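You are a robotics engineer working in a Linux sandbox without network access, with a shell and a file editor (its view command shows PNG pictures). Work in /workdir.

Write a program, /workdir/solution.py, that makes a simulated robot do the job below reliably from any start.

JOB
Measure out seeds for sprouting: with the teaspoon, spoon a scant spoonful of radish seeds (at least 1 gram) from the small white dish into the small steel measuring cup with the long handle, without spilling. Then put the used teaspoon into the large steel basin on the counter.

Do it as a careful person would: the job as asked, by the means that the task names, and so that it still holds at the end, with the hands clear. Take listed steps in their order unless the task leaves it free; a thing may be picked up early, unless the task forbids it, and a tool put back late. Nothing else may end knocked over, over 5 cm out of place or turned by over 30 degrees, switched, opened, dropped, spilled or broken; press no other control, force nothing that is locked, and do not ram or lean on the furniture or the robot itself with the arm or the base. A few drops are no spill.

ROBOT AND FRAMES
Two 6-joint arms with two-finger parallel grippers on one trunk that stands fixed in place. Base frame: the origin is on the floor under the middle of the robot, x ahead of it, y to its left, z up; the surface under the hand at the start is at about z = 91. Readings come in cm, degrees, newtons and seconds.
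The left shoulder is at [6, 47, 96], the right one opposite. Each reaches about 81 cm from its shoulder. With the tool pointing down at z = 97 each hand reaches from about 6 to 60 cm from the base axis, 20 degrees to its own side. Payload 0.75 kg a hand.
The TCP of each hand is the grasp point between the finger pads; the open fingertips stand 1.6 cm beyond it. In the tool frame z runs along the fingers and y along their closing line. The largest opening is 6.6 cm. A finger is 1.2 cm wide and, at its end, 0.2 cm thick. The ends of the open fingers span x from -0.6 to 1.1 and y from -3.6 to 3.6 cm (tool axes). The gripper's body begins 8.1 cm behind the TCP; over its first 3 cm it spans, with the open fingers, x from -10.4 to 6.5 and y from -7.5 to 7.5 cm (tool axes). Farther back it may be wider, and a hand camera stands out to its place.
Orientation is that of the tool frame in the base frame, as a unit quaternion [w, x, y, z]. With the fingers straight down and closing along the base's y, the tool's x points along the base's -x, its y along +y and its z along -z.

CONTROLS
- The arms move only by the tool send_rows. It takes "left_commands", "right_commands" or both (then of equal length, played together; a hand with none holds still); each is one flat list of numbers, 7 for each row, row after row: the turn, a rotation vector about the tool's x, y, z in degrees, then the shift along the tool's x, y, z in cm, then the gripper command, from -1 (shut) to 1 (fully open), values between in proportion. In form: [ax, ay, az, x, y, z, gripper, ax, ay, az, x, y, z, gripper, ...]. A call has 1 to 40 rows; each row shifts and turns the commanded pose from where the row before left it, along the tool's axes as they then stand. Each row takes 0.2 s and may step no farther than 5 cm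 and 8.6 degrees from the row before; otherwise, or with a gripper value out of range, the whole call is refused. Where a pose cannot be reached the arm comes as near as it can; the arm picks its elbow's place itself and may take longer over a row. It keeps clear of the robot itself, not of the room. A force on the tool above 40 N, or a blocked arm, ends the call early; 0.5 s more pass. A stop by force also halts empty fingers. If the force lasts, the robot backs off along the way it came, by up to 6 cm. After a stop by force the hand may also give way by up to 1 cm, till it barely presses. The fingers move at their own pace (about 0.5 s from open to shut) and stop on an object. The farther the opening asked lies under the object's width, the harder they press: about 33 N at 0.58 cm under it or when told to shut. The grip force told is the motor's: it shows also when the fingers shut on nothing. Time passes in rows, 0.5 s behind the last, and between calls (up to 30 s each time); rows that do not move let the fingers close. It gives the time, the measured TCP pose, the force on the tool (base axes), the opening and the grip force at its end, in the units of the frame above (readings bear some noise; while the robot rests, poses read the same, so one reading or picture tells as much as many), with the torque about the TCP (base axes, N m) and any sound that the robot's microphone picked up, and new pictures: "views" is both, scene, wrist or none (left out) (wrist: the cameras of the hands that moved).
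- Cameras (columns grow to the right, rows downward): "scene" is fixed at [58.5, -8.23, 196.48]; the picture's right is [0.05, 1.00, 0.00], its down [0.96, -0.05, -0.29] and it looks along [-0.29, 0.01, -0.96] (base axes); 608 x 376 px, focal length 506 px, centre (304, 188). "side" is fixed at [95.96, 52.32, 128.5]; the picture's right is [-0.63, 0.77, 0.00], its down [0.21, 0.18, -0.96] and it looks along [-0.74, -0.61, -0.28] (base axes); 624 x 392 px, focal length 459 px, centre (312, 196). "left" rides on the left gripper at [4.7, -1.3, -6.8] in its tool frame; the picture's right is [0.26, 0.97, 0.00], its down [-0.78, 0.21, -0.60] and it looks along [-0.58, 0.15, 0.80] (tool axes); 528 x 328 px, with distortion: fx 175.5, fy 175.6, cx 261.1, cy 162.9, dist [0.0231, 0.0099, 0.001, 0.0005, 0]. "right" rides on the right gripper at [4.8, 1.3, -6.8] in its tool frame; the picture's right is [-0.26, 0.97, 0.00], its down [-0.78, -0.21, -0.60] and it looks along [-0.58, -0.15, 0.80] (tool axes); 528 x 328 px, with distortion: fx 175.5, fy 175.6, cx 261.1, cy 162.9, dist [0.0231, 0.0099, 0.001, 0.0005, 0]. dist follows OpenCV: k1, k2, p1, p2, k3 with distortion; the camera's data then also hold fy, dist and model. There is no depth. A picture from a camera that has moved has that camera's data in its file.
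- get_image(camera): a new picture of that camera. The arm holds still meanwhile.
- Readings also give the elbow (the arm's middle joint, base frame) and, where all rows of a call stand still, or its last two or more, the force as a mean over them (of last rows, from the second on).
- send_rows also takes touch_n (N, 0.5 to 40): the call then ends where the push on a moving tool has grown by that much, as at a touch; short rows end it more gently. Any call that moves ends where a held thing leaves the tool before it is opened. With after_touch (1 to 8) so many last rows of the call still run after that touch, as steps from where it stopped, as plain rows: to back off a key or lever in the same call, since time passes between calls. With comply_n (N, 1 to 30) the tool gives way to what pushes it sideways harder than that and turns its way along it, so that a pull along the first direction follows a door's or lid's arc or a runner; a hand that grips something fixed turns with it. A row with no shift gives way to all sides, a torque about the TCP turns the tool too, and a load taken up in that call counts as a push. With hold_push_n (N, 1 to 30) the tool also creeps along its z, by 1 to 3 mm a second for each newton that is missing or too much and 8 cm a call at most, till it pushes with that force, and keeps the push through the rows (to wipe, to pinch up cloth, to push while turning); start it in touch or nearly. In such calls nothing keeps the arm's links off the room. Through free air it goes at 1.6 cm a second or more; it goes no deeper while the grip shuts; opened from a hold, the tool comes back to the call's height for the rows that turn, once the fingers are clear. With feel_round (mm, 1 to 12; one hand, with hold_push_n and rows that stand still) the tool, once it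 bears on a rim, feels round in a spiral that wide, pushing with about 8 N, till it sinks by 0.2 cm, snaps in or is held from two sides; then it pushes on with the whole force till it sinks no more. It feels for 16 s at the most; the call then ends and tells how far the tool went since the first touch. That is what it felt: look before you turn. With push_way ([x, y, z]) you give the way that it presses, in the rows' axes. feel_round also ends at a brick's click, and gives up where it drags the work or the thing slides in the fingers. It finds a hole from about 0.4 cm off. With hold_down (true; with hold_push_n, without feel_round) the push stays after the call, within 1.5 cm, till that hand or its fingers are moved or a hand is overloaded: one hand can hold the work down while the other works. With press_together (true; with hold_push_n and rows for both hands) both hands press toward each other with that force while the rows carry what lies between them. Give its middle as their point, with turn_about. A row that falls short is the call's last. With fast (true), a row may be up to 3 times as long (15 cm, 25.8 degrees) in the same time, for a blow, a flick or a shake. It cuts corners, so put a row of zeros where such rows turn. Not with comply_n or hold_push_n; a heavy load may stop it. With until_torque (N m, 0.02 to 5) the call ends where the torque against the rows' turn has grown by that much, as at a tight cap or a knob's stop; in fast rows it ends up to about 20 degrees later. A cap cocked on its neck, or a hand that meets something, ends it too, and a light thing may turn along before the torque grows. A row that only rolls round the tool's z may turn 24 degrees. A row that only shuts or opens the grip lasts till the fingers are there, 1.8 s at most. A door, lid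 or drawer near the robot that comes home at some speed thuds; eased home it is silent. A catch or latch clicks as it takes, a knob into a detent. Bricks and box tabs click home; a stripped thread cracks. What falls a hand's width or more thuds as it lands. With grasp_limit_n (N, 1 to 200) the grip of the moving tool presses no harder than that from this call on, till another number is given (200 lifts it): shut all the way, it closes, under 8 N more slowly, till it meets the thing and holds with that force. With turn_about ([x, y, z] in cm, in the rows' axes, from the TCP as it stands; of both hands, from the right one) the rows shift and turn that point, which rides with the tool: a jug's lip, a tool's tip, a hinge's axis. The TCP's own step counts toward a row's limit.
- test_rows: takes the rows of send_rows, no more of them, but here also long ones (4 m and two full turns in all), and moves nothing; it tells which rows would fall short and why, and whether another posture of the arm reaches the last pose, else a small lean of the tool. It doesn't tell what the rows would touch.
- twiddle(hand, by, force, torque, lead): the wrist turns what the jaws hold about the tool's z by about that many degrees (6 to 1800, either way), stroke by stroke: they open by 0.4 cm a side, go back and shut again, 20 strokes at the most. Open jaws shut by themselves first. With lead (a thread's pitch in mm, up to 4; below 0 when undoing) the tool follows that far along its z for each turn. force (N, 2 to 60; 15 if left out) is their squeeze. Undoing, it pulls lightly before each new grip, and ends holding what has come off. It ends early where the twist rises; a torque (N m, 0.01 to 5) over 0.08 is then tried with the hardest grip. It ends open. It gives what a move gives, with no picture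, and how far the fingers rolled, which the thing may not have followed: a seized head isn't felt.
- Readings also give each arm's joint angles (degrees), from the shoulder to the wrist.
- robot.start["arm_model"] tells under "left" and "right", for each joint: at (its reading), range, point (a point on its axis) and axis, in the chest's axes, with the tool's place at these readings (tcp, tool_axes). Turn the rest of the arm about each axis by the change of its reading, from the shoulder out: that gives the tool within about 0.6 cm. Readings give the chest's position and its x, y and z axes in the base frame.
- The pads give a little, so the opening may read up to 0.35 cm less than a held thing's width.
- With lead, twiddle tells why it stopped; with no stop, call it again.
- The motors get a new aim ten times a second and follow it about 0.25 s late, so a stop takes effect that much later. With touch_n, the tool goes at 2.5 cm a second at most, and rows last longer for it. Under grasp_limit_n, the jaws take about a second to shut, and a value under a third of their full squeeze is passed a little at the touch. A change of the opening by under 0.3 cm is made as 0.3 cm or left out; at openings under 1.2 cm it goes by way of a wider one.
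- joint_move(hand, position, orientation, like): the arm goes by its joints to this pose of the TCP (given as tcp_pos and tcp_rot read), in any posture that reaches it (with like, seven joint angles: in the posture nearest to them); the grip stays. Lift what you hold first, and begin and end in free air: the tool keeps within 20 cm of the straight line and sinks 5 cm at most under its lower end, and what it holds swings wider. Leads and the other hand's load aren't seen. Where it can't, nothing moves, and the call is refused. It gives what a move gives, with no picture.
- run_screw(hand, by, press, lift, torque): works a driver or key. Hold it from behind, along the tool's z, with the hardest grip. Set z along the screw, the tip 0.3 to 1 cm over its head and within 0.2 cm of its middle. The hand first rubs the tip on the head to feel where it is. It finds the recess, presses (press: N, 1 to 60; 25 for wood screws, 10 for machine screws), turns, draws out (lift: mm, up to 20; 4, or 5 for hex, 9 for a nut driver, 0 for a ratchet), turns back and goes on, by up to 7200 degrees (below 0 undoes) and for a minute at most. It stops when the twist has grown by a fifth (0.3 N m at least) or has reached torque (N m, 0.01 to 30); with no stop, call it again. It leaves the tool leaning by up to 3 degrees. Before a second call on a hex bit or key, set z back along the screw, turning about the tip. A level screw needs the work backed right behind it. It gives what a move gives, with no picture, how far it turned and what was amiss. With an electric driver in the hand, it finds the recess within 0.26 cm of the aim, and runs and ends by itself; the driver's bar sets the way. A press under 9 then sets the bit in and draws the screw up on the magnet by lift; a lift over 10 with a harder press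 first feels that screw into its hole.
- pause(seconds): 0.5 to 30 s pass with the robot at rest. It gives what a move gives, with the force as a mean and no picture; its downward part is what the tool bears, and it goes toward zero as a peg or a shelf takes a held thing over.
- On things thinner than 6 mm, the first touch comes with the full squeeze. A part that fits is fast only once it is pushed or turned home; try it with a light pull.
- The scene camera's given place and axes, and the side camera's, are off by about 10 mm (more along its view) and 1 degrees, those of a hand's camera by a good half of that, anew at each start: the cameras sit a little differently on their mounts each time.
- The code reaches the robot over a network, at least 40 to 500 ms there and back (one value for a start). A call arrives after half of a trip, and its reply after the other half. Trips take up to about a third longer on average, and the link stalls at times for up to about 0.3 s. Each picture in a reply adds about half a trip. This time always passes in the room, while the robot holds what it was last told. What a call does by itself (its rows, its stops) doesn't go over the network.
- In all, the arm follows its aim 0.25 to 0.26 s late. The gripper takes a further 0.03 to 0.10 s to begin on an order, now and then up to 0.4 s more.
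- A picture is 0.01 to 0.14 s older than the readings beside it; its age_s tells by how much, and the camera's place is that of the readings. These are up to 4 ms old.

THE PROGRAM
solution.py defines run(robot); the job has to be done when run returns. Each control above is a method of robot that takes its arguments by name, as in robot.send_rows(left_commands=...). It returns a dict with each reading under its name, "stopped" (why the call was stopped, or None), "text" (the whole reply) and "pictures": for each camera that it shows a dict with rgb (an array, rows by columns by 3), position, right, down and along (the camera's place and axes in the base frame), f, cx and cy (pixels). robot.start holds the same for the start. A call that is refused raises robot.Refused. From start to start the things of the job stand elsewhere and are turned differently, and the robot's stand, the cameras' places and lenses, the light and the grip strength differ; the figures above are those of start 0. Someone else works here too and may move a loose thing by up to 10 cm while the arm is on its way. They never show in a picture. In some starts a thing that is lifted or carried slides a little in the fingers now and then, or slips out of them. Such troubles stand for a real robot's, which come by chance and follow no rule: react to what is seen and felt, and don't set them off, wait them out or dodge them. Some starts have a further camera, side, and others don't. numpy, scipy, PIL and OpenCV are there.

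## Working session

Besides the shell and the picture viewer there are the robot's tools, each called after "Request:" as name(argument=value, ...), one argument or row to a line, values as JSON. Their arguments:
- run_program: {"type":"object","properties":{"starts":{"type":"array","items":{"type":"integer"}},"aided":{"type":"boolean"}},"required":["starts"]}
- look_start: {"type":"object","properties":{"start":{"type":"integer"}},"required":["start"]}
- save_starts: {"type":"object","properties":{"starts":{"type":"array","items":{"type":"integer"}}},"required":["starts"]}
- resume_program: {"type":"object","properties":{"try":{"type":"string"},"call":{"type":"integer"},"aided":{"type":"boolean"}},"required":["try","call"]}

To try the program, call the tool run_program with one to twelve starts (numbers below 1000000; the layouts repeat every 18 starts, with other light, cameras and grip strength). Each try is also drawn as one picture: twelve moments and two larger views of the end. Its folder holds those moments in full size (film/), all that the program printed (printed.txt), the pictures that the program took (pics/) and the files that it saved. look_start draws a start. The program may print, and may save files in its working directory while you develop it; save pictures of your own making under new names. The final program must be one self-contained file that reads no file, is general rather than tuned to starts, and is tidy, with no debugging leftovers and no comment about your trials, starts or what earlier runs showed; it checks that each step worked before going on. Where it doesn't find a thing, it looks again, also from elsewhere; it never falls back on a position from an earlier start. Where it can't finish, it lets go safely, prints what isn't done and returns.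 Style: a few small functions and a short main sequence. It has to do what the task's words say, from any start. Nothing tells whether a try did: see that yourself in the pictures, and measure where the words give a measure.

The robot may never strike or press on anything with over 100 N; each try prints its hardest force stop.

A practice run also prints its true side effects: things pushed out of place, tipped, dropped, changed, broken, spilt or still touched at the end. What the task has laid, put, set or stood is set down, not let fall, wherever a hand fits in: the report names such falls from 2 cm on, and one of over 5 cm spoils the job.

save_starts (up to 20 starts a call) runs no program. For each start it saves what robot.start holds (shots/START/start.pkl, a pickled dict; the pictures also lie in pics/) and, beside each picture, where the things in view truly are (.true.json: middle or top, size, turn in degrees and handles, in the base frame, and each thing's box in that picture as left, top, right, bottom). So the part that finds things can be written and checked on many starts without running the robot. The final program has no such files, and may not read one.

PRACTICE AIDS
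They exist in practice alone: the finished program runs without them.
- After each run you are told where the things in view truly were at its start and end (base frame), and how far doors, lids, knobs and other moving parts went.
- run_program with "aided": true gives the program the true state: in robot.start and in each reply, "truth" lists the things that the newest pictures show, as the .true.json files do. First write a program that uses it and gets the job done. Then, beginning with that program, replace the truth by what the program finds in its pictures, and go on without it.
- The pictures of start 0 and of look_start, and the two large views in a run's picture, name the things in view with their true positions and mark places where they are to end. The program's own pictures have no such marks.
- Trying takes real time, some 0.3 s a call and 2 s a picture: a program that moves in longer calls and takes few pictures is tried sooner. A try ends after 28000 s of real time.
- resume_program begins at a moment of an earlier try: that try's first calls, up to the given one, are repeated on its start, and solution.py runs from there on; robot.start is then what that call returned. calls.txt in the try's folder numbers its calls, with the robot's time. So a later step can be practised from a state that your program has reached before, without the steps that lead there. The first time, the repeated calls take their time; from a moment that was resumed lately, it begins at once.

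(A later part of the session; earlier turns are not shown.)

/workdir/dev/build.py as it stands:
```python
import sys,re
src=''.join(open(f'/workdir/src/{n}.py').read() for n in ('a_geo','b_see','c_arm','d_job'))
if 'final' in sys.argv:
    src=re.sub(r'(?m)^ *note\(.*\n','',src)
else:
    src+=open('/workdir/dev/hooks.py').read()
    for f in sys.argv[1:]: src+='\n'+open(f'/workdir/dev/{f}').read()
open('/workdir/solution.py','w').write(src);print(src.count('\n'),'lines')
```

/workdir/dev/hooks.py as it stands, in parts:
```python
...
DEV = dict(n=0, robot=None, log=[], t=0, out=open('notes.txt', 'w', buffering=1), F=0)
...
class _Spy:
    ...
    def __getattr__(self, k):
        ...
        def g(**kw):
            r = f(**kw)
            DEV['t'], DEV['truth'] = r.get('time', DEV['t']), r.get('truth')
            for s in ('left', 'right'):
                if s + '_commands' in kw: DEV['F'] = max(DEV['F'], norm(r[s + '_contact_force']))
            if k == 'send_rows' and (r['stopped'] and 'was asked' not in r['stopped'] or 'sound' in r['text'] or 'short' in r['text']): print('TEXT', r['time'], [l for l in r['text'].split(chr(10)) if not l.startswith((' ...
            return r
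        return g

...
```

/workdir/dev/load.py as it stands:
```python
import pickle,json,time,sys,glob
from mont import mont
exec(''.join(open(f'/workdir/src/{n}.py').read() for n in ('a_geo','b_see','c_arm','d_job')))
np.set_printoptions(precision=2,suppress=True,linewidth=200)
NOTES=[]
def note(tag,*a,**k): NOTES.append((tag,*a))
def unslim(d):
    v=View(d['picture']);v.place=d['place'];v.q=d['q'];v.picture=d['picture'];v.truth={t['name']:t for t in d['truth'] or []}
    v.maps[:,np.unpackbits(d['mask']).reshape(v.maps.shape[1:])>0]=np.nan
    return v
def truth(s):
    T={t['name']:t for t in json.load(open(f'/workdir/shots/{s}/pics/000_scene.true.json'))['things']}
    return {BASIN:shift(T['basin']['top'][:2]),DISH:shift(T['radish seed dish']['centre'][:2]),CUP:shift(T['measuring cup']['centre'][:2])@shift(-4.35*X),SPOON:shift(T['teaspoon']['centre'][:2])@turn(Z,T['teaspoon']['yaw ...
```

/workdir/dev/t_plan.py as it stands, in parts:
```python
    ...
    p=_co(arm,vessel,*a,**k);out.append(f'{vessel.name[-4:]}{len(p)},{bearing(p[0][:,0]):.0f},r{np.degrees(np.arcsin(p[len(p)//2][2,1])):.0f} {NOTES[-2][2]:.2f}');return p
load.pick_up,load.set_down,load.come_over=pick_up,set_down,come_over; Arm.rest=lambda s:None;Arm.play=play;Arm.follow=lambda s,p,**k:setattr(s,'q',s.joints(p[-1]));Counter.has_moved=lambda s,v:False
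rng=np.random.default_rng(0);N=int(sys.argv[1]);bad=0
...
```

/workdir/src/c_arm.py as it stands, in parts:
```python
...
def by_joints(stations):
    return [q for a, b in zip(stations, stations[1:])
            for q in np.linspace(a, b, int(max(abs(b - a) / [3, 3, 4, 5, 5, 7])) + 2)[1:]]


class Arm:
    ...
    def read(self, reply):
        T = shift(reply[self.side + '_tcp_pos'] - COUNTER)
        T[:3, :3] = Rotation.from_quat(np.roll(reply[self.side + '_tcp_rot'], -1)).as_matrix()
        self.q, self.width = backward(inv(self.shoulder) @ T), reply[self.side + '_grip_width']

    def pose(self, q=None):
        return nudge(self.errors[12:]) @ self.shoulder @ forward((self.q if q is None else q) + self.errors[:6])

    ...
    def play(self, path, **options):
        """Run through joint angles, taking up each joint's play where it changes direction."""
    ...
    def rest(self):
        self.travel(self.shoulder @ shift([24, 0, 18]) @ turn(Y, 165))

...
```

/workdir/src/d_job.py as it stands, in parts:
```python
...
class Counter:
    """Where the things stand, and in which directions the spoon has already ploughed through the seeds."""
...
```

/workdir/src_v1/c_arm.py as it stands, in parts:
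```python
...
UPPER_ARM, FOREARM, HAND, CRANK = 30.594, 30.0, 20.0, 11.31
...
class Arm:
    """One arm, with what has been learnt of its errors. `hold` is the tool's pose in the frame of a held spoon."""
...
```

```bash
cd /workdir/dev && sed -i 's/Arm.follow=lambda s,p,\*\*k/Arm.follow=lambda s,p,*a,**k/' t_plan.py && export OMP_NUM_THREADS=1 && (timeout 560 python3 t_plan.py 108 > /tmp/mc.txt &  python3 t_plan.py 18; wait); cat /tmp/mc.txt
```

```text
0 lpick(40) | [tilt29 cl3.5] | dish12,-52 1.38 |  cup6,-24 1.67 | lay[32. 12.],-105 | rpick(-30f) | [tilt9 cl4.0] | asin2,-30 1.38 | lay[ 44. -15.],-30 6.59 3s
1 lpick(35) | dish12,-44 1.37 |  cup6,-18 2.00 | lay[32. 12.],-105 | rpick(-30f) | asin2,-38 1.81 | lay[ 44. -13.],-38 6.59 4s
2 lpick(30) | dish12,-29 1.11 |  cup6,-17 1.91 | lay[37.  8.],-105 | rpick(-30f) | asin2,-72 2.00 | lay[ 49. -13.],-72 6.59 3s
3 lpick(40) | dish12,-44 1.51 |  cup6,-22 1.53 | lay[35.  8.],-90 | rpick(-30f) | asin2,-56 2.00 | lay[ 49. -18.],-56 6.59 3s
4 lpick(40) 0.45 | dish11,-41 1.08 |  cup6,-22 1.53 | lay[37.  8.],-105 | rpick(-30f) | asin2,-56 2.00 | lay[ 49. -18.],-56 6.59 4s
5 lpick(0) 0.40 | lay[42.  8.],-45 | lpick(30) | dish12,-55 1.11 |  cup6,-18 2.00 | lay[32. 12.],-105 | rpick(-30f) | asin2,-38 1.81 | lay[ 44. -13.],-38 6.59 4s
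6 lpick(40) | dish11,-54 1.57 |  cup6,-24 1.67 | lay[32. 12.],-105 | rpick(-30f) | [tilt12 cl4.0] | asin2,-23 1.76 | lay[ 44. -18.],-23 6.59 4s
7 lpick(30) | dish12,14 1.58 |  cup6,-11 2.00 | lay[34. 10.],-90 0.40 | rpick(-30f) 0.40 | asin2,-117 1.17 | lay[51. -6.],-117 6.59 3s
8 lpick(25) 0.60 | dish12,-70 1.05 |  cup6,-24 1.58 | lay[32. 12.],-105 | rpick(-30f) | [tilt18 cl3.1] | asin2,7 1.31 | lay[ 36. -16.],7 6.59 4s
9 lpick(44) 0.92 | dish12,-55 2.00 |  cup6,-28 1.98 | lay[30. 12.],-90 | rpick(-30f) | asin2,-38 1.81 | lay[ 44. -13.],-38 6.59 4s
10 lpick(0) 0.40 | lay[43.  8.],-30 | lpick(35) | dish12,-29 1.73 |  cup6,-11 2.00 | lay[35. 10.],-105 0.69 | rpick(-30f) 0.98 | asin2,-37 1.85 | lay[ 43. -12.],-37 6.59 5s
11 lpick(40) | dish11,-52 1.55 |  cup6,-18 1.79 | lay[32. 12.],-105 | rpick(-30f) | [tilt15 cl3.5] | asin2,-2 2.00 | lay[ 36. -14.],-2 6.59 4s
12 lpick(0) | lay[38. 10.],0 | lpick(40) | [tilt20 cl3.0] | dish12,-43 1.38 |  cup6,-18 1.79 | lay[32. 12.],-105 | rpick(-30f) | asin2,-36 2.00 | lay[ 42. -12.],-36 6.59 3s
13 lpick(0) | lay[35.  8.],-105 | lpick(35) | dish12,-38 1.82 |  cup6,-18 2.00 | lay[32. 12.],-105 | rpick(-30f) | asin2,-38 1.81 | lay[ 44. -13.],-38 6.59 4s
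14 lpick(44) | dish11,-43 1.12 |  cup6,-25 1.50 | lay[40.  8.],-120 0.31 | rpick(-30f) 0.40 | asin2,-51 2.00 | lay[ 46. -14.],-51 6.59 5s
15 lpick(40) | dish11,-47 1.08 |  cup6,-24 1.67 | lay[32. 12.],-105 | rpick(-30f) | [tilt24 cl3.2] | asin2,11 1.44 | lay[ 36. -20.],11 6.59 4s
16 lpick(30) | dish12,-61 1.28 |  cup6,-18 2.00 | lay[32. 12.],-105 | rpick(-30f) | [tilt17 cl3.1] | asin2,5 1.14 | lay[ 37. -16.],5 6.59 4s
17 lpick(0) 0.40 | lay[44. 14.],-45 | lpick(30) | dish12,-89 1.01 |  cup6,-11 2.00 | [tilt16 cl3.3] | lay[43. 24.],-90 | lpick(-30f) | [tilt16 cl3.1] | asin2,123 0.94 | lay[40. -6.],123 6.59 3s
0 of 18
4 seed dish [55.  1.] -18 cl6.0 | lpick(30) | NO WAY TO REACH INTO THE SEED DISH 2s
6 seed dish [55.  5.] -10 cl7.5 | lpick(40) | NO WAY TO REACH INTO THE SEED DISH 2s
9 seed dish [42. 17.] 22 cl1.3 | NO WAY TO GRASP THE TEASPOON | NO WAY TO GRASP THE TEASPOON 2s
11 seed dish [54.  5.] 16 cl4.3 | lpick(35) | NO WAY TO REACH INTO THE SEED DISH 2s
14 seed dish [62. 16.] 1 cl6.8 | lpick(40) | NO WAY TO REACH INTO THE SEED DISH 2s
17 teaspoon [56.  9.] -8 cl4.9 | NO WAY TO GRASP THE TEASPOON | NO WAY TO GRASP THE TEASPOON 1s
6 of 108
```

```bash
cd /workdir && python3 dev/build.py
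```

```text
806 lines
```

Request:
run_program(
  starts=[0,2,3,4,5,7,14,17],
  aided=true,
)

```text
start 0: the program ran to its end; ended at 287 s after 133 calls; force stops 0; side effects: none; picture: runs/031_start0/film.png
truly, at the start (base frame, cm): teaspoon middle [30.3, 8.4, 91.7], turned 60.0 degrees; radish seed dish middle [43.9, 13.3, 93.3], turned -117.0 degrees; measuring cup middle [52.2, 28.0, 93.6], turned 0.0 degrees; basin top [44.4, -14.9, 91.4], turned 1.0 degrees; kitchen scale tare button middle [56.8, -47.1, 92.9], slid to -0.0 (shut 0.0, open 0.2); steel basin middle [44.4, -14.9, 95.4], turned 1.0 degrees; kitchen scale middle [65.0, -41.0, 91.9], turned -86.0 degrees; seed cupboard drawer middle [47.8, -31.4, 78.0], slid to 0.0 (shut 0.0, open 47.5)
truly, at the end (base frame, cm): teaspoon middle [45.1, -15.3, 92.1], turned -28.0 degrees; radish seed dish middle [43.9, 13.3, 93.3], turned -117.0 degrees; measuring cup middle [52.2, 28.0, 93.6], turned 0.0 degrees; basin top [44.4, -14.9, 91.4], turned 1.0 degrees; kitchen scale tare button middle [56.8, -47.1, 92.9], slid to -0.0 (shut 0.0, open 0.2); steel basin middle [44.4, -14.9, 95.4], turned 1.0 degrees; kitchen scale middle [65.0, -41.0, 91.9], turned -86.0 degrees; rag middle [66.8, 33.2, 91.5], its own corners [[52.5, 40.9, 91.1], [62.4, 19.5, 91.1], [77.5, 23.9, 92.4], [58.6, 38.1, 91.4]], 61% lying open
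truly, parts that move: kitchen scale tare button slides from 0 (shut) to 2 (open) mm: -0 at the start, -0 to -0 on the way, -0 at the end; seed cupboard drawer slides from 0 (shut) to 475 (open) mm: 0 at the start, 0 to 0 on the way, 0 at the end; right crockery cupboard door turns from 0 (shut) to 108 (open) degrees: 0 at the start, 0 to 0 on the way, 0 at the end

start 2: the program ran to its end; ended at 421 s after 201 calls; force stops 5, the hardest at 40 N; side effects: something was spilt; picture: runs/031_start2/film.png
truly, at the start (base frame, cm): teaspoon middle [37.1, 17.4, 91.7], turned -42.0 degrees; radish seed dish middle [51.2, 21.7, 93.3], turned 166.0 degrees; measuring cup middle [57.2, 33.0, 93.6], turned 0.0 degrees; basin top [49.0, -13.0, 91.4], turned -90.0 degrees; kitchen scale tare button middle [61.8, -42.1, 92.9], slid to -0.0 (shut 0.0, open 0.2); steel basin middle [49.0, -13.0, 95.4], turned -90.0 degrees
truly, at the end (base frame, cm): teaspoon middle [37.2, 10.1, 91.7], turned -108.0 degrees; radish seed dish middle [51.4, 21.6, 93.3], turned 166.0 degrees; measuring cup middle [57.2, 33.0, 93.6], turned 0.0 degrees; basin top [49.0, -13.0, 91.4], turned -90.0 degrees; kitchen scale tare button middle [61.8, -42.1, 92.9], slid to -0.0 (shut 0.0, open 0.2); steel basin middle [49.0, -13.0, 95.4], turned -90.0 degrees
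truly, parts that move: kitchen scale tare button slides from 0 (shut) to 2 (open) mm: -0 at the start, -0 to -0 on the way, -0 at the end; right crockery cupboard door turns from 0 (shut) to 108 (open) degrees: 0 at the start, 0 to 0 on the way, 0 at the end; seed cupboard drawer slides from 0 (shut) to 475 (open) mm: 0 at the start, 0 to 0 on the way, 0 at the end
Setback: the teaspoon is not in the left hand.
Setback: the teaspoon is not in the left hand.
Setback: no way to reach into the measuring cup.
Setback: the teaspoon is not in the left hand.
Setback: the right arm was stopped: stopped in row 3 (right hand): the force on the tool passed its limit at 40 N (the readings are from after the stop); the commanded pose is now the measured one.
Setback: the right arm was stopped: stopped in row 6 (right hand): the force on the tool passed its limit at 40 N (the readings are from after the stop); the commanded pose is now the measured one.
Setback: the right arm was stopped: stopped in row 6 (right hand): the force on the tool passed its limit at 40 N (the readings are from after the stop); the commanded pose is now the measured one.
Setback: the right arm was stopped: stopped in row 5 (right hand): the force on the tool passed its limit at 40 N (the readings are from after the stop); the commanded pose is now the measured one.
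Setback: the right arm was stopped: stopped in row 6 (right hand): the force on the tool passed its limit at 40 N (the readings are from after the stop); the commanded pose is now the measured one.
Not done: the teaspoon is not in the basin.

start 3: the program ran to its end; ended at 525 s after 206 calls; force stops 6, the hardest at 40 N; side effects: something was spilt; picture: runs/031_start3/film.png
truly, at the start (base frame, cm): teaspoon middle [42.4, 1.5, 91.7], turned -31.0 degrees; radish seed dish middle [52.3, 15.3, 93.3], turned -174.0 degrees; measuring cup middle [57.2, 28.0, 93.6], turned 0.0 degrees; basin top [49.0, -18.0, 91.4], turned -90.0 degrees; kitchen scale tare button middle [61.8, -47.1, 92.9], slid to -0.0 (shut 0.0, open 0.2); steel basin middle [49.0, -18.0, 95.4], turned -90.0 degrees
truly, at the end (base frame, cm): teaspoon middle [35.4, 11.7, 91.7], turned -105.0 degrees; radish seed dish middle [52.3, 15.3, 93.3], turned -174.0 degrees; measuring cup middle [57.2, 28.0, 93.6], turned 0.0 degrees; basin top [49.0, -18.0, 91.4], turned -90.0 degrees; kitchen scale tare button middle [61.8, -47.1, 92.9], slid to -0.0 (shut 0.0, open 0.2); steel basin middle [49.0, -18.0, 95.4], turned -90.0 degrees
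truly, parts that move: kitchen scale tare button slides from 0 (shut) to 2 (open) mm: -0 at the start, -0 to -0 on the way, -0 at the end; seed cupboard drawer slides from 0 (shut) to 475 (open) mm: 0 at the start, 0 to 0 on the way, 0 at the end; right crockery cupboard door turns from 0 (shut) to 108 (open) degrees: 0 at the start, 0 to 0 on the way, 0 at the end
Setback: the teaspoon is not in the left hand.
Setback: no way to reach into the measuring cup.
Setback: the right arm was stopped: stopped in row 6 (right hand): the force on the tool passed its limit at 40 N (the readings are from after the stop); the commanded pose is now the measured one.
Setback: the right arm was stopped: stopped in row 5 (right hand): the force on the tool passed its limit at 40 N (the readings are from after the stop); the commanded pose is now the measured one.
Setback: the right arm was stopped: stopped in row 6 (right hand): the force on the tool passed its limit at 40 N (the readings are from after the stop); the commanded pose is now the measured one.
Setback: the right arm was stopped: stopped in row 5 (right hand): the force on the tool passed its limit at 40 N (the readings are from after the stop); the commanded pose is now the measured one.
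Setback: the right arm was stopped: stopped in row 5 (right hand): the force on the tool passed its limit at 40 N (the readings are from after the stop); the commanded pose is now the measured one.
Setback: the right arm was stopped: stopped in row 5 (right hand): the force on the tool passed its limit at 40 N (the readings are from after the stop); the commanded pose is now the measured one.
Not done: the teaspoon is not in the basin.

start 4: the program ran to its end; ended at 341 s after 148 calls; force stops 0; side effects: none; picture: runs/031_start4/film.png
truly, at the start (base frame, cm): teaspoon middle [38.1, 6.0, 91.7], turned -60.0 degrees; radish seed dish middle [50.6, 8.6, 93.3], turned -71.0 degrees; measuring cup middle [57.2, 28.0, 93.6], turned 0.0 degrees; basin top [49.0, -18.0, 91.4], turned -90.0 degrees; kitchen scale tare button middle [61.8, -47.1, 92.9], slid to -0.0 (shut 0.0, open 0.2); steel basin middle [49.0, -18.0, 95.4], turned -90.0 degrees
truly, at the end (base frame, cm): teaspoon middle [49.2, -18.5, 92.1], turned -56.0 degrees; radish seed dish middle [50.6, 8.5, 93.3], turned -71.0 degrees; measuring cup middle [57.2, 28.0, 93.6], turned 0.0 degrees; basin top [49.0, -18.0, 91.4], turned -90.0 degrees; kitchen scale tare button middle [61.8, -47.1, 92.9], slid to -0.0 (shut 0.0, open 0.2); steel basin middle [49.0, -18.0, 95.4], turned -90.0 degrees
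truly, parts that move: kitchen scale tare button slides from 0 (shut) to 2 (open) mm: -0 at the start, -0 to -0 on the way, -0 at the end; seed cupboard drawer slides from 0 (shut) to 475 (open) mm: 0 at the start, 0 to 0 on the way, 0 at the end; right crockery cupboard door turns from 0 (shut) to 108 (open) degrees: 0 at the start, 0 to 0 on the way, 0 at the end
Setback: the teaspoon is not where it was.

start 5: the program ran to its end; ended at 321 s after 161 calls; force stops 1, the hardest at 40 N; side effects: none; picture: runs/031_start5/film.png
truly, at the start (base frame, cm): teaspoon middle [42.5, 6.6, 91.7], turned -178.0 degrees; radish seed dish middle [48.7, 16.6, 93.3], turned -176.0 degrees; measuring cup middle [52.2, 33.0, 93.6], turned 0.0 degrees; basin top [44.0, -13.0, 91.4], turned -90.0 degrees; kitchen scale tare button middle [56.8, -42.1, 92.9], slid to -0.0 (shut 0.0, open 0.2); steel basin middle [44.0, -13.0, 95.4], turned -90.0 degrees; kitchen scale middle [65.0, -36.0, 91.9], turned -86.0 degrees
truly, at the end (base frame, cm): teaspoon middle [44.2, -13.5, 92.1], turned -39.0 degrees; radish seed dish middle [48.7, 16.6, 93.3], turned -176.0 degrees; measuring cup middle [52.2, 33.0, 93.6], turned 0.0 degrees; basin top [44.0, -13.0, 91.4], turned -90.0 degrees; kitchen scale tare button middle [56.8, -42.1, 92.9], slid to -0.0 (shut 0.0, open 0.2); steel basin middle [44.0, -13.0, 95.4], turned -90.0 degrees; kitchen scale middle [65.0, -36.0, 91.9], turned -86.0 degrees
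truly, parts that move: kitchen scale tare button slides from 0 (shut) to 2 (open) mm: -0 at the start, -0 to -0 on the way, -0 at the end; seed cupboard drawer slides from 0 (shut) to 475 (open) mm: 0 at the start, 0 to 0 on the way, 0 at the end; right crockery cupboard door turns from 0 (shut) to 108 (open) degrees: 0 at the start, 0 to 0 on the way, 0 at the end
Setback: the right arm was stopped: stopped in row 1 (right hand): the force on the tool passed its limit at 40 N (the readings are from after the stop); the commanded pose is now the measured one.

start 7: the program ran to its end; ended at 455 s after 209 calls; force stops 0; side effects: none; picture: runs/031_start7/film.png
truly, at the start (base frame, cm): teaspoon middle [39.3, 16.2, 91.7], turned -36.0 degrees; radish seed dish middle [54.0, 23.7, 93.3], turned 5.0 degrees; measuring cup middle [57.2, 38.0, 93.6], turned 0.0 degrees; basin top [51.2, -5.5, 91.4], turned -174.0 degrees; kitchen scale tare button middle [61.8, -37.1, 92.9], slid to -0.0 (shut 0.0, open 0.2)
truly, at the end (base frame, cm): teaspoon middle [34.4, 11.9, 91.7], turned -106.0 degrees; radish seed dish middle [54.0, 23.6, 93.3], turned 5.0 degrees; measuring cup middle [57.2, 38.0, 93.6], turned 0.0 degrees; basin top [51.2, -5.5, 91.4], turned -174.0 degrees; kitchen scale tare button middle [61.8, -37.1, 92.9], slid to -0.0 (shut 0.0, open 0.2)
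truly, parts that move: kitchen scale tare button slides from 0 (shut) to 2 (open) mm: -0 at the start, -0 to -0 on the way, -0 at the end; right crockery cupboard door turns from 0 (shut) to 108 (open) degrees: 0 at the start, 0 to 0 on the way, 0 at the end; seed cupboard drawer slides from 0 (shut) to 475 (open) mm: 0 at the start, 0 to 0 on the way, 0 at the end
Setback: the teaspoon is not in the right hand.
Setback: the teaspoon is not where it was.
Setback: the teaspoon is not in the left hand.
Setback: the left arm was stopped: stopped in row 1 (left hand): the held thing left the tool; the commanded pose is now the measured one.
Setback: the teaspoon is not in the left hand.
Setback: the teaspoon is not in the right hand.
Not done: the teaspoon is not in the basin.

start 14: the program ran to its end; ended at 271 s after 113 calls; force stops 7, the hardest at 40 N; side effects: none; picture: runs/031_start14/film.png
truly, at the start (base frame, cm): teaspoon middle [42.2, 13.1, 91.7], turned -88.0 degrees; radish seed dish middle [57.2, 13.9, 93.3], turned 171.0 degrees; measuring cup middle [62.2, 33.0, 93.6], turned 0.0 degrees; basin top [46.3, -13.8, 91.4], turned -1.0 degrees; steel basin middle [46.3, -13.8, 95.4], turned -1.0 degrees; kitchen scale tare button middle [66.8, -42.1, 92.9], slid to -0.0 (shut 0.0, open 0.2)
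truly, at the end (base frame, cm): teaspoon middle [38.5, 9.3, 91.7], turned -105.0 degrees; radish seed dish middle [57.2, 13.9, 93.3], turned 171.0 degrees; measuring cup middle [62.2, 33.0, 93.6], turned 0.0 degrees; basin top [46.3, -13.8, 91.4], turned -1.0 degrees; steel basin middle [46.3, -13.8, 95.4], turned -1.0 degrees
truly, parts that move: kitchen scale tare button slides from 0 (shut) to 2 (open) mm: -0 at the start, -0 to -0 on the way, -0 at the end; right crockery cupboard door turns from 0 (shut) to 108 (open) degrees: 0 at the start, 0 to 0 on the way, 0 at the end; seed cupboard drawer slides from 0 (shut) to 475 (open) mm: 0 at the start, 0 to 0 on the way, 0 at the end
Setback: the right arm was stopped: stopped in row 1 (right hand): the force on the tool passed its limit at 40 N (the readings are from after the stop); the commanded pose is now the measured one.
Setback: the right arm was stopped: stopped in row 5 (right hand): the force on the tool passed its limit at 40 N (the readings are from after the stop); the commanded pose is now the measured one.
Setback: the right arm was stopped: stopped in row 5 (right hand): the force on the tool passed its limit at 40 N (the readings are from after the stop); the commanded pose is now the measured one.
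Setback: the right arm was stopped: stopped in row 5 (right hand): the force on the tool passed its limit at 40 N (the readings are from after the stop); the commanded pose is now the measured one.
Setback: the right arm was stopped: stopped in row 5 (right hand): the force on the tool passed its limit at 40 N (the readings are from after the stop); the commanded pose is now the measured one.
Setback: the right arm was stopped: stopped in row 5 (right hand): the force on the tool passed its limit at 40 N (the readings are from after the stop); the commanded pose is now the measured one.
Not done: the teaspoon is not in the basin.

start 17: the program ran to its end; ended at 376 s after 181 calls; force stops 0; side effects: none; picture: runs/031_start17/film.png
truly, at the start (base frame, cm): teaspoon middle [49.5, 12.0, 91.7], turned -7.0 degrees; radish seed dish middle [53.3, 20.7, 93.3], turned -91.0 degrees; measuring cup middle [57.2, 38.0, 93.6], turned 0.0 degrees; basin top [40.7, -6.2, 91.4], turned 84.0 degrees; kitchen scale tare button middle [61.8, -37.1, 92.9], slid to -0.0 (shut 0.0, open 0.2); steel basin middle [40.7, -6.2, 95.4], turned 84.0 degrees
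truly, at the end (base frame, cm): teaspoon middle [42.0, 21.1, 91.7], turned -85.0 degrees; radish seed dish middle [53.8, 20.6, 93.3], turned -91.0 degrees; measuring cup middle [57.2, 38.0, 93.6], turned 0.0 degrees; basin top [40.7, -6.2, 91.4], turned 84.0 degrees; steel basin middle [40.7, -6.2, 95.4], turned 84.0 degrees; mesh lid middle [75.0, 10.0, 91.9], turned -90.0 degrees; rag middle [71.8, 43.2, 91.5], its own corners [[57.5, 50.9, 91.1], [67.4, 29.5, 91.1], [82.5, 33.9, 92.4], [63.6, 48.1, 91.4]], 61% lying open; kitchen scale tare button middle [61.8, -37.1, 92.9], slid to -0.0 (shut 0.0, open 0.2); radish seed pouch middle [82.0, 31.4, 97.3]
truly, parts that move: kitchen scale tare button slides from 0 (shut) to 2 (open) mm: -0 at the start, -0 to -0 on the way, -0 at the end; seed cupboard drawer slides from 0 (shut) to 475 (open) mm: 0 at the start, 0 to 0 on the way, 0 at the end; right crockery cupboard door turns from 0 (shut) to 108 (open) degrees: 0 at the start, 0 to 0 on the way, 0 at the end
Setback: the teaspoon is not in the left hand.
Setback: the teaspoon is not where it was.
Setback: no way to grasp the teaspoon.
Setback: no way to grasp the teaspoon.
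Setback: no way to grasp the teaspoon.
Setback: the teaspoon is not in the left hand.
Setback: the teaspoon is not in the left hand.
Not done: the teaspoon is not in the basin.
```

```bash
cd /workdir; grep -v -E ' (survey|front|locate|ease) ' runs/031_start2/notes.txt | cut -c1-190 | head -60
```

```text
6 50.1 calibrate left 9 32.09 [ 0.25 -0.16 -0.29 -1.16  2.08  0.11  0.8   0.3   0.22  0.15 -0.33 -0.16  0.08 -0.19 -0.32  1.89 -0.67 -0.58] F30
10 76.5 spoon 0.77 [38.31 16.58] -41.85 F22
11 83.5 hover 0.58 [-0.05 -0.05] 0.95 F15
12 88.8 touch [-0.   -0.05 -0.24] F8
13 90.2 touch [-0.06 -0.   -0.22] F6
14 91.5 grasped left 0.0 [-0.06 -0.02 -0.22] [-0.07  0.49 -0.45] TRUE [36.7, 8.7, 91.7] -42.0 0 EST [38.27 16.54 91.7 ] -42 0 F6
15 93.0 TROUBLE the teaspoon is not in the left hand 0.0 6.6 F11
24 128.9 spoon 0.76 [37.96  7.8 ] -41.96 F29
25 134.3 hover 0.61 [-0.14  0.01] 0.23 F15
26 139.9 touch [-0.03 -0.11 -0.25] F8
27 141.5 touch [-0.07 -0.05 -0.25] F1
28 142.9 grasped left 0.81 [-0.01 -0.06 -0.25] [-0.34  0.5  -0.29] TRUE [36.7, 8.6, 91.7] -42.0 0 EST [37.91  7.74 91.7 ] -42 0 F2
29 144.4 lifted 0.81 TRUE [36.6, 8.7, 95.0] -42.0 0 EST [37.74  7.79 94.96] -42 0 F10
TEXT 147.6 ['stopped in row 10 (left hand): the held thing left the tool; the commanded pose is now the measured one']
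30 147.6 TROUBLE the teaspoon is not in the left hand 0.0 6.6 F2
39 183.1 spoon 0.74 [42.17 17.64] -35.67 F15
40 190.0 hover 0.56 [ 0.08 -0.09] 1.47 F16
41 195.3 touch [ 0.02 -0.12 -0.19] F8
42 196.9 touch [ 0.01 -0.09 -0.19] F2
43 198.3 grasped left 0.81 [ 0.05 -0.02 -0.2 ] [-0.01  0.09  0.11] TRUE [41.1, 18.4, 91.7] -36.0 0 EST [42.17 17.62 91.7 ] -36 0 F3
44 199.7 lifted 0.81 TRUE [41.0, 18.4, 94.9] -36.0 0 EST [42.09 17.6  94.9 ] -36 0 F11
45 203.6 above seed dish 0.81 12 TRUE [47.2, 24.0, 99.6] -29.0 4 EST [48.26 23.16 99.65] -29 4 F15
46 203.6 moved? seed dish 0.71 [0. 0. 0.] F0
47 220.3 risen 0.81 TRUE [47.0, 23.9, 100.0] -30.0 10 EST [48.12 22.94 99.6 ] -30 4 F26
48 224.1 above measuring cup 0.81 6 TRUE [48.3, 34.4, 99.9] -18.0 9 EST [49.56 33.43 99.51] -18 4 F14
49 224.1 moved? measuring cup 0.76 [ -2.2 -11.2   0. ] F0
50 224.1 TROUBLE no way to reach into the measuring cup 0.81 6.6 F0
51 230.9 over 0.81 TRUE [41.6, 24.2, 95.3] -90.0 5 EST [42.99 23.45 94.92] -90 1 F14
52 235.8 touch [-0.01 -0.01  0.02] F7
53 237.2 touch [-0.08 -0.01  0.05] F1
54 237.2 down 0.81 [-0.08 -0.01  0.05] TRUE [41.4, 24.3, 91.7] -90.0 1 EST [42.84 23.48 91.78] -90 1 F0
67 317.0 calibrate right 10 18.23 [-0.57  0.19 -0.17 -0.08 -0.25  1.11 -0.21 -0.16 -0.09  0.37 -0.1   0.6   0.07  0.08  0.01  0.95 -0.2   0.27] F34
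68 323.1 spoon 0.8 [42.82 23.42] -89.85 F20
69 326.5 hover 0.67 [0.12 0.07] 0.23 F18
70 331.6 touch [-0.04 -0.12 -0.16] F7
71 332.7 touch [-0.16 -0.08 -0.14] F8
72 334.1 grasped left 0.7 [-0.05 -0.33 -0.13] [-0.95  0.64  0.27] TRUE [41.1, 24.4, 91.7] -89.0 1 EST [42.49 23.42 91.7 ] -90 1 F12
73 335.6 lifted 0.7 TRUE [41.2, 24.3, 94.8] -89.0 1 EST [42.62 23.36 94.84] -90 1 F10
TEXT 339.5 ['stopped in row 5 (left hand): the held thing left the tool; the commanded pose is now the measured one']
74 339.5 TROUBLE the teaspoon is not in the left hand 0.0 6.6 F2
80 360.3 spoon 0.74 [41.87 22.13] -91.21 F20
81 363.7 hover 0.66 [0.05 0.05] -0.46 F18
82 369.2 touch [-0.07 -0.08 -0.16] F7
83 370.6 touch [-0.31  0.05 -0.15] F4
84 372.0 grasped left 0.7 [-0.15 -0.64 -0.11] [-1.69  0.91  0.  ] TRUE [39.8, 23.0, 91.7] -90.0 1 EST [41.2  22.14 91.7 ] -91 2 F12
85 373.4 lifted 0.7 TRUE [40.0, 22.9, 94.8] -90.0 1 EST [41.38 21.98 94.75] -91 2 F9
86 377.8 over 0.62 TRUE [37.3, 9.8, 95.0] -105.0 4 EST [38.47  8.46 95.25] -105 0 F21
87 382.6 touch [-0.13  0.15  0.11] F17
88 384.1 touch [-0.25  0.26  0.03] F3
89 384.1 down 0.62 [-0.25  0.26  0.03] TRUE [36.9, 10.1, 91.7] -105.0 0 EST [38.14  8.77 91.7 ] -105 1 F0
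90 397.9 spoon 0.65 [38.71  9.76] -107.69 F36
91 401.1 hover 0.56 [0.11 0.16] 1.77 F34
TEXT 402.4 ['stops so far: 1, the hardest at 40 N', 'stopped in row 3 (right hand): the force on the tool passed its limit at 40 N (the readings are from after the stop); the commanded pose 
92 402.4 TROUBLE the right arm was stopped: stopped in row 3 (right hand): the force on the tool passed its limit at 40 N (the readings are from after the stop); the commanded pose is now th
TEXT 405.3 ['stops so far: 2, the hardest at 40 N', 'stopped in row 6 (right hand): the force on the tool passed its limit at 40 N (the readings are from after the stop); the commanded pose 
93 405.3 TROUBLE the right arm was stopped: stopped in row 6 (right hand): the force on the tool passed its limit at 40 N (the readings are from after the stop); the commanded pose is now th
TEXT 408.1 ['stops so far: 3, the hardest at 40 N', 'stopped in row 6 (right hand): the force on the tool passed its limit at 40 N (the readings are from after the stop); the commanded pose 
94 408.1 TROUBLE the right arm was stopped: stopped in row 6 (right hand): the force on the tool passed its limit at 40 N (the readings are from after the stop); the commanded pose is now th
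TEXT 410.7 ['stops so far: 4, the hardest at 40 N', 'stopped in row 5 (right hand): the force on the tool passed its limit at 40 N (the readings are from after the stop); the commanded pose 
95 410.7 TROUBLE the right arm was stopped: stopped in row 5 (right hand): the force on the tool passed its limit at 40 N (the readings are from after the stop); the commanded pose is now th
```

```bash
cd /workdir && grep -v -E ' (survey|front|locate|ease) ' runs/031_start3/notes.txt | cut -c1-190 | head -48
```

```text
6 58.3 calibrate left 8 18.57 [-1.11  0.13  0.01  1.64 -1.43 -0.45  0.12 -0.11 -0.07 -0.56  0.16 -1.23  0.05  0.04 -0.22 -0.75 -1.18  0.03] F28
10 88.8 spoon 0.81 [41.63 -0.  ] -31.58 F7
11 94.6 hover 0.48 [0.2 0.1] -0.11 F18
12 98.4 touch [-0.24  0.01  0.58] F6
13 101.8 touch [-0.12 -0.07  0.08] F5
14 103.5 grasped left 0.8 [-0.09 -0.08  0.08] [0.38 0.57 0.15] TRUE [42.4, 1.5, 91.7] -31.0 0 EST [41.6  -0.05 91.7 ] -31 0 F7
15 105.7 lifted 0.76 TRUE [42.0, 1.7, 93.3] -32.0 19 EST [41.64 -0.1  94.69] -32 1 F10
TEXT 109.3 ['stopped in row 9 (left hand): the held thing left the tool; the commanded pose is now the measured one']
16 109.3 TROUBLE the teaspoon is not in the left hand 0.0 6.6 F8
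25 150.4 spoon 0.76 [42.48  8.09] -36.25 F13
26 157.6 hover 0.42 [-0.07 -0.07] 1.6 F17
27 163.2 touch [0.13 0.14 0.06] F7
28 164.9 touch [0.17 0.13 0.06] F3
29 166.5 grasped left 0.8 [0.02 0.21 0.05] [ 0.22 -0.05  0.46] TRUE [43.2, 9.8, 91.7] -37.0 1 EST [42.63  8.29 91.7 ] -36 0 F2
30 168.7 lifted 0.8 TRUE [43.3, 9.8, 94.9] -36.0 1 EST [42.71  8.36 94.82] -36 0 F10
31 173.1 above seed dish 0.72 11 TRUE [48.0, 18.6, 99.3] -36.0 1 EST [47.83 16.68 99.48] -36 4 F6
32 173.1 moved? seed dish 0.7 [-0.2  0.2  0. ] F0
33 189.1 risen 0.7 TRUE [47.9, 18.5, 100.1] -36.0 9 EST [47.87 16.53 99.81] -36 4 F27
34 194.3 above measuring cup 0.7 6 TRUE [48.0, 30.3, 99.9] -23.0 8 EST [48.16 28.44 99.53] -24 4 F15
35 194.3 moved? measuring cup 0.84 [ -1.2 -12.    0. ] F0
36 194.3 TROUBLE no way to reach into the measuring cup 0.7 6.6 F0
37 202.5 over 0.68 TRUE [42.7, 26.3, 94.3] -90.0 1 EST [42.28 23.69 94.26] -90 2 F14
38 208.1 touch [ 0.02 -0.02 -0.04] F6
39 209.7 touch [ 0.01 -0.02 -0.04] F2
40 209.7 down 0.68 [ 0.01 -0.02 -0.04] TRUE [42.9, 26.1, 91.7] -89.0 0 EST [42.51 23.48 91.68] -90 0 F0
53 303.7 calibrate right 10 20.63 [ 0.38  0.4  -0.53 -3.34 -0.61  1.41 -0.31  0.31  0.29  0.13 -0.35  0.38  0.07  0.18 -0.04 -0.75  0.12  0.36] F30
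54 310.1 spoon 0.84 [42.6  24.69] -90.74 F19
55 314.4 hover 0.57 [0.06 0.02] 0.25 F17
56 320.4 touch [-0.17  0.06  0.01] F7
57 322.1 touch [-0.18  0.06 -0.  ] F4
58 323.7 grasped left 0.68 [-0.06 -0.2   0.01] [-0.4   0.32 -0.07] TRUE [42.8, 26.1, 91.7] -90.0 0 EST [42.39 24.69 91.7 ] -91 0 F2
59 325.8 lifted 0.68 TRUE [42.8, 26.2, 94.9] -89.0 0 EST [42.41 24.74 94.9 ] -91 1 F9
60 331.1 over 0.64 TRUE [35.7, 11.7, 95.0] -104.0 3 EST [35.09 10.1  95.22] -105 0 F17
61 337.0 touch [-0.19  0.    0.01] F11
62 338.8 touch [-0.22  0.06  0.04] F5
63 338.8 down 0.64 [-0.22  0.06  0.04] TRUE [35.4, 11.7, 91.7] -105.0 0 EST [34.78 10.07 91.73] -105 1 F0
64 353.2 spoon 0.78 [35.61 11.44] -104.76 F31
65 358.9 hover 0.54 [0.17 0.01] -0.57 F35
TEXT 361.4 ['stops so far: 1, the hardest at 40 N', 'stopped in row 6 (right hand): the force on the tool passed its limit at 40 N (the readings are from after the stop); the commanded pose 
66 361.4 TROUBLE the right arm was stopped: stopped in row 6 (right hand): the force on the tool passed its limit at 40 N (the readings are from after the stop); the commanded pose is now th
72 385.5 spoon 0.75 [35.48 11.43] -104.12 F29
73 389.1 hover 0.55 [0.17 0.07] -2.12 F30
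TEXT 391.4 ['stops so far: 2, the hardest at 40 N', 'stopped in row 5 (right hand): the force on the tool passed its limit at 40 N (the readings are from after the stop); the commanded pose 
74 391.4 TROUBLE the right arm was stopped: stopped in row 5 (right hand): the force on the tool passed its limit at 40 N (the readings are from after the stop); the commanded pose is now th
81 415.4 spoon 0.74 [35.5  11.39] -104.49 F33
82 421.0 hover 0.55 [0.16 0.16] -0.23 F28
TEXT 423.5 ['stops so far: 3, the hardest at 40 N', 'stopped in row 6 (right hand): the force on the tool passed its limit at 40 N (the readings are from after the stop); the commanded pose 
83 423.5 TROUBLE the right arm was stopped: stopped in row 6 (right hand): the force on the tool passed its limit at 40 N (the readings are from after the stop); the commanded pose is now th
```

```bash
cd /workdir && cat > dev/n.sh <<'EOF'
#!/bin/bash
# brief notes
for r in "$@"; do echo "== $r"; grep -v -E ' (survey|front|locate|ease|touch) ' /workdir/runs/$r/notes.txt | sed -e 's/; the commanded pose.*//; s/(the readings.*//; s/  */ /g; s/\[ /[/g' | cut -c1-170; done
EOF
chmod +x dev/n.sh; dev/n.sh 031_start7 | tail -n +12; dev/n.sh 031_start17 | grep -v -E 'spoon 0|hover'; tail -n 12 runs/031_start14/calls.txt | cut -c1-200
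```

```text
21 132.7 poured 0.75 TRUE [47.8, 39.1, 99.9] -12.0 6 EST [47.03 37.1 99.74] -13 4 F23
22 138.4 over 0.74 TRUE [34.8, 12.1, 95.1] -89.0 1 EST [33.34 10.13 95.17] -90 1 F14
25 145.4 down 0.74 [-0.12 -0.01 -0.01] TRUE [34.3, 12.0, 91.7] -89.0 0 EST [32.86 9.98 91.7 ] -90 1 F0
33 221.3 calibrate right 10 20.78 [-0.36 0.41 0.25 -0.57 2.44 0.32 0.3 0.45 0.3 0.73 -0.3 0.52 -0.2 0.13 -0.29 -0.71 -1.23 0.61] F29
34 228.2 spoon 0.79 [32.91 10.25] -91.14 F27
35 232.0 hover 0.77 [0.14 -0.09] 0.26 F20
38 240.1 grasped left 0.72 [-0.19 -0.08 0.06] [-0.38 0.5 0.07] TRUE [34.3, 12.0, 91.7] -89.0 0 EST [32.83 10.25 91.7 ] -91 0 F5
39 241.9 lifted 0.72 TRUE [34.3, 12.1, 94.8] -89.0 0 EST [32.79 10.33 94.74] -91 1 F8
41 246.0 over 0.72 TRUE [34.4, 11.7, 95.4] -103.0 0 EST [32.92 9.94 95.42] -105 0 F17
44 252.8 down 0.72 [-0.03 0.2 -0.01] TRUE [34.4, 12.0, 91.7] -103.0 0 EST [32.96 10.21 91.68] -105 1 F0
46 263.8 spoon 0.69 [33.3 10.7] -104.58 F20
47 268.8 hover 0.51 [0.34 0.04] 0.4 F33
50 275.6 grasped right 0.62 [0.1 -0.04 -0.01] [0.19 0.18 0.1 ] TRUE [34.3, 12.0, 91.7] -102.0 1 EST [33.27 10.7 91.7 ] -104 0 F14
TEXT 277.9 ['stopped in row 4 (right hand): the held thing left the tool
51 277.9 TROUBLE the teaspoon is not in the right hand 3.02 0.0 F30
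58 300.2 spoon 0.67 [33.06 11.47] -102.2 F10
59 300.2 TROUBLE the teaspoon is not where it was 3.02 6.6 F0
65 321.0 spoon 0.82 [32.92 10.83] -104.37 F23
66 325.1 hover 0.77 [0.07 -0.05] 0.5 F20
69 333.6 grasped left 0.65 [-0. -0.26 0.05] [-0.28 0.6 0.11] TRUE [34.2, 12.7, 91.7] -103.0 1 EST [32.67 10.89 91.7 ] -104 0 F3
70 335.4 lifted 0.65 TRUE [34.1, 12.8, 94.8] -103.0 1 EST [32.68 10.98 94.73] -104 1 F9
72 339.2 TROUBLE the teaspoon is not in the left hand 0.0 6.6 F18
TEXT 340.2 ['stopped in row 1 (left hand): the held thing left the tool
73 340.2 TROUBLE the left arm was stopped: stopped in row 1 (left hand): the held thing left the tool
79 360.0 spoon 0.84 [33.52 11.59] -106.2 F23
80 364.1 hover 0.77 [0.12 -0.03] 0.96 F19
83 373.1 grasped left 0.66 [-0.19 -0.26 0.03] [-0.3 0.55 0.13] TRUE [34.7, 13.5, 91.7] -105.0 1 EST [33.27 11.66 91.7 ] -106 0 F2
TEXT 375.5 ['stopped in row 4 (left hand): the held thing left the tool
84 375.5 TROUBLE the teaspoon is not in the left hand 0.0 6.6 F8
90 395.3 spoon 0.84 [33.54 12.26] -106.96 F22
91 398.3 hover 0.76 [0.13 -0.06] 0.39 F21
94 406.6 grasped left 0.66 [-0.09 -0.2 0.05] [-0.28 0.2 -0.25] TRUE [34.8, 14.1, 91.7] -106.0 0 EST [33.33 12.33 91.7 ] -107 0 F3
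95 408.4 lifted 0.66 TRUE [34.7, 14.2, 94.8] -106.0 0 EST [33.26 12.47 94.78] -107 1 F10
97 412.4 over 0.66 TRUE [34.4, 11.8, 95.3] -104.0 1 EST [32.95 10.04 95.29] -105 0 F18
100 419.2 down 0.66 [-0.29 0.14 0.09] TRUE [34.2, 11.9, 91.8] -104.0 1 EST [32.7 10.16 91.76] -105 1 F0
102 432.7 spoon 0.51 [32.97 9.01] -100.55 F25
103 437.1 hover 0.42 [0.18 -0.17] -2.87 F35
106 442.9 grasped right 0.0 [-0.08 -0.03 1.44] [0.43 0.04 -0.19] TRUE [34.4, 11.9, 91.7] -106.0 0 EST [32.96 9.01 91.7 ] -101 0 F24
107 444.8 TROUBLE the teaspoon is not in the right hand 2.96 0.0 F33
108 454.3 end F12
== 031_start17
6 51.6 calibrate left 10 20.73 [0.85 -0.18 -0.08 -2.37 -0.1 2.56 -0.06 -0.19 -0. -0.22 0.26 -0.38 -0.21 -0.34 0.21 0.43 1.06 -0.49] F29
15 89.7 grasped left 0.68 [-0.16 -0. 0.11] [-0.09 -0.09 -0.28] TRUE [49.5, 11.9, 91.8] -7.0 1 EST [49.97 13.01 91.7 ] -7 0 F22
TEXT 91.9 ['stopped in row 4 (left hand): the held thing left the tool
16 91.9 TROUBLE the teaspoon is not in the left hand 0.0 6.61 F1
30 139.5 grasped left 0.65 [-0.11 -0.01 -0.04] [0.47 0.21 -0.18] TRUE [49.0, 11.7, 91.7] -7.0 1 EST [49.55 12.87 91.7 ] -7 0 F7
31 141.2 lifted 0.77 TRUE [48.7, 11.8, 93.6] -7.0 22 EST [49.48 12.91 94.77] -7 1 F13
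32 144.5 over 0.65 TRUE [43.9, 14.9, 94.3] -45.0 20 EST [44.57 15.86 95.4 ] -45 0 F23
35 151.6 down 0.65 [-0.2 0.29 -0.06] TRUE [43.9, 15.2, 91.7] -45.0 1 EST [44.48 16.29 91.6 ] -45 1 F0
40 171.4 grasped left 0.74 [0.08 0.16 -0.16] [0.02 0.1 0.05] TRUE [44.0, 15.3, 91.7] -46.0 1 EST [44.57 16.43 91.7 ] -45 0 F5
41 173.2 lifted 0.74 TRUE [44.0, 15.4, 95.0] -45.0 1 EST [44.49 16.51 94.99] -45 0 F10
42 175.6 above seed dish 0.74 11 TRUE [49.0, 22.9, 99.5] -29.0 4 EST [49.34 24.08 99.48] -28 4 F13
43 175.6 moved? seed dish 0.81 [-0.2 -0.2 0. ] F0
44 190.9 risen 0.74 TRUE [49.1, 23.0, 100.0] -28.0 8 EST [49.6 24.15 99.68] -27 4 F25
45 195.6 above measuring cup 0.7 6 TRUE [47.5, 39.1, 99.4] -10.0 4 EST [48.38 40.18 99.34] -9 3 F14
46 195.6 moved? measuring cup 0.77 [-0.2 0.4 0. ] F0
47 205.9 poured 0.7 TRUE [47.5, 38.9, 100.0] -10.0 5 EST [48.4 39.96 99.97] -9 4 F23
48 211.0 over 0.7 TRUE [42.8, 23.0, 94.8] -90.0 1 EST [43.22 23.52 94.82] -90 1 F13
51 217.6 down 0.7 [-0.12 -0.01 -0.03] TRUE [42.6, 23.0, 91.7] -90.0 1 EST [43.08 23.48 91.7 ] -90 1 F0
61 261.3 TROUBLE the teaspoon is not where it was 3.01 6.61 F0
67 270.4 TROUBLE no way to grasp the teaspoon 3.01 6.61 F0
73 277.4 TROUBLE no way to grasp the teaspoon 3.01 6.61 F0
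79 284.3 TROUBLE no way to grasp the teaspoon 3.01 6.61 F0
90 311.5 grasped left 0.59 [-0.11 -0.31 0.14] [-1.05 0.58 -0.16] TRUE [45.5, 18.2, 91.9] -88.0 1 EST [45.87 19.26 91.7 ] -89 1 F17
91 313.2 lifted 0.56 TRUE [45.5, 18.4, 94.6] -90.0 4 EST [45.95 19.2 94.57] -89 2 F8
92 314.7 over 0.56 TRUE [42.8, 18.3, 95.2] -90.0 4 EST [43.3 19.08 95.17] -90 0 F20
95 321.4 down 0.54 [-0.3 0.17 -0.26] TRUE [42.4, 18.4, 91.7] -90.0 0 EST [42.88 19.19 91.4 ] -90 1 F0
100 338.8 grasped left 0.58 [-0.06 -0.24 0.22] [-0.75 0.69 -0.11] TRUE [42.2, 18.4, 91.8] -90.0 3 EST [42.68 19.57 91.7 ] -91 1 F22
101 340.6 lifted 0.58 TRUE [42.3, 18.3, 94.5] -90.0 2 EST [42.68 19.43 94.44] -91 2 F9
TEXT 342.7 ['stopped in row 4 (left hand): the held thing left the tool
103 342.7 TROUBLE the teaspoon is not in the left hand 0.0 6.61 F12
113 372.9 grasped left 0.59 [-0.06 0.01 -0.15] [-0.49 0.35 0.03] TRUE [42.4, 20.3, 91.7] -87.0 1 EST [42.9 21.39 91.7 ] -87 0 F13
114 374.7 TROUBLE the teaspoon is not in the left hand 0.0 6.61 F8
TEXT 375.7 ['stopped in row 1 (left hand): the held thing left the tool
115 375.7 end F11
102 253.4 s send_rows
103 254.9 s send_rows
104 256.7 s send_rows
105 258.2 s send_rows
106 259.8 s send_rows
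107 261.3 s send_rows
108 263.0 s send_rows
109 264.5 s send_rows
110 266.2 s send_rows
111 267.7 s send_rows
112 270.2 s send_rows
113 270.5 s get_image
```

```bash
cd /workdir && python3 - <<'EOF'
s=open('dev/hooks.py').read()
s=s.replace("""                if s + '_commands' in kw: DEV['F'] = max(DEV['F'], norm(r[s + '_contact_force']))
""","""                if s + '_commands' in kw:
                    DEV['F'] = max(DEV['F'], norm(r[s + '_contact_force']))
                    print(r['time'], s[0], len(kw[s + '_commands']) // 7, *r[s + '_joint angles'], '|', *r[s + '_contact_force'], '|', *r[s + '_ft_torque'], '|', r[s + '_grip_width'], r[s + '_gripper_force'], 'F', round(norm(r[s + '_contact_force'])), (r['stopped'] or '')[:70], file=DEV['calls'])
""").replace("F=0)","F=0, calls=open('moves.txt', 'w', buffering=1))")
open('dev/hooks.py','w').write(s)
EOF
cat > dev/x_f.py <<'EOF'
def _run(robot):
    c = Counter(robot)
    for side, q1 in (('right', 60), ('left', -60)):
        A = Arm(robot, side, c)
        def Q(q3, lean, up, q6):
            b = q3 - CRANK; q2 = 90 - up - b / 2 - CRANK
            return np.array([q1, q2, q3, 0, 180 - lean - q2 - q3, q6])
        for lean, q6 in ((30, 0), (0, 0)):
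            for q3, up in [(q, u) for q in (90, 75, 62, 52, 44, 37, 31) for u in (34, 31, 34)] + [(q, 34) for q in (37, 44, 52, 62, 75, 90)]:
                try: A.play(by_joints([A.q, Q(q3, lean, up + (q3 > 70) * 8, q6)]))
                except Trouble: pass
        A.rest()
EOF
python3 dev/build.py x_f.py; for s in 0 4 5 14; do dev/n.sh 031_start$s | grep -E '==|grasped|lifted|above|risen|poured|over 0.[0-9]* T|down|laid|moved' | awk '{printf "%s:%s%s ", $3, ($3=="grasped"||$3=="above"||$3=="moved?")?$5" "$6:$4, $NF} END {print ""}' | sed 's/\[[-0-9.]*//g'; done
```

```text
821 lines
:031_start0 grasped:0.7 F1 lifted:0.7F7 above:dish 0.7F15 moved?:dish 0.82F0 risen:0.7F24 above:cup 0.7F14 moved?:cup 0.79F0 poured:0.7F13 over:0.7F13 down:0.7F0 grasped:0.57 F25 lifted:0.57F33 above:0.57 2F22 moved?:0.63 F0 over:0.57F30 down:0.57F0 laid:0.59F21 laid:0.5F23 
:031_start4 grasped:0.8 F7 lifted:0.8F9 above:dish 0.8F17 moved?:dish 0.83F0 risen:0.8F27 above:cup 0.8F15 moved?:cup 0.75F0 poured:0.8F22 over:0.8F15 down:0.8F0 grasped:0.61 F22 lifted:0.61F36 above:0.61 2F32 moved?:0.61 F0 over:0.61F9 down:0.61F0 laid:0.62F10 laid:0.42F18 
:031_start5 grasped:0.62 F18 lifted:0.62F31 over:0.62F9 down:0.62F0 grasped:0.8 F3 lifted:0.8F9 above:dish 0.8F14 moved?:dish 0.74F0 risen:0.8F23 above:cup 0.8F13 moved?:cup 0.7F0 poured:0.8F18 over:0.8F13 down:0.8F0 grasped:0.52 F32 lifted:0.52F37 above:0.52 2F30 moved?:0.59 F0 over:0.52F31 down:0.52F0 laid:0.7F17 laid:0.49F23 
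:031_start14 grasped:0.83 F2 lifted:0.83F10 above:dish 0.83F7 moved?:dish 0.73F0 risen:0.79F31 above:cup 0.79F15 moved?:cup 0.73F0 poured:0.79F24 over:0.76F16 down:0.76F0 
```

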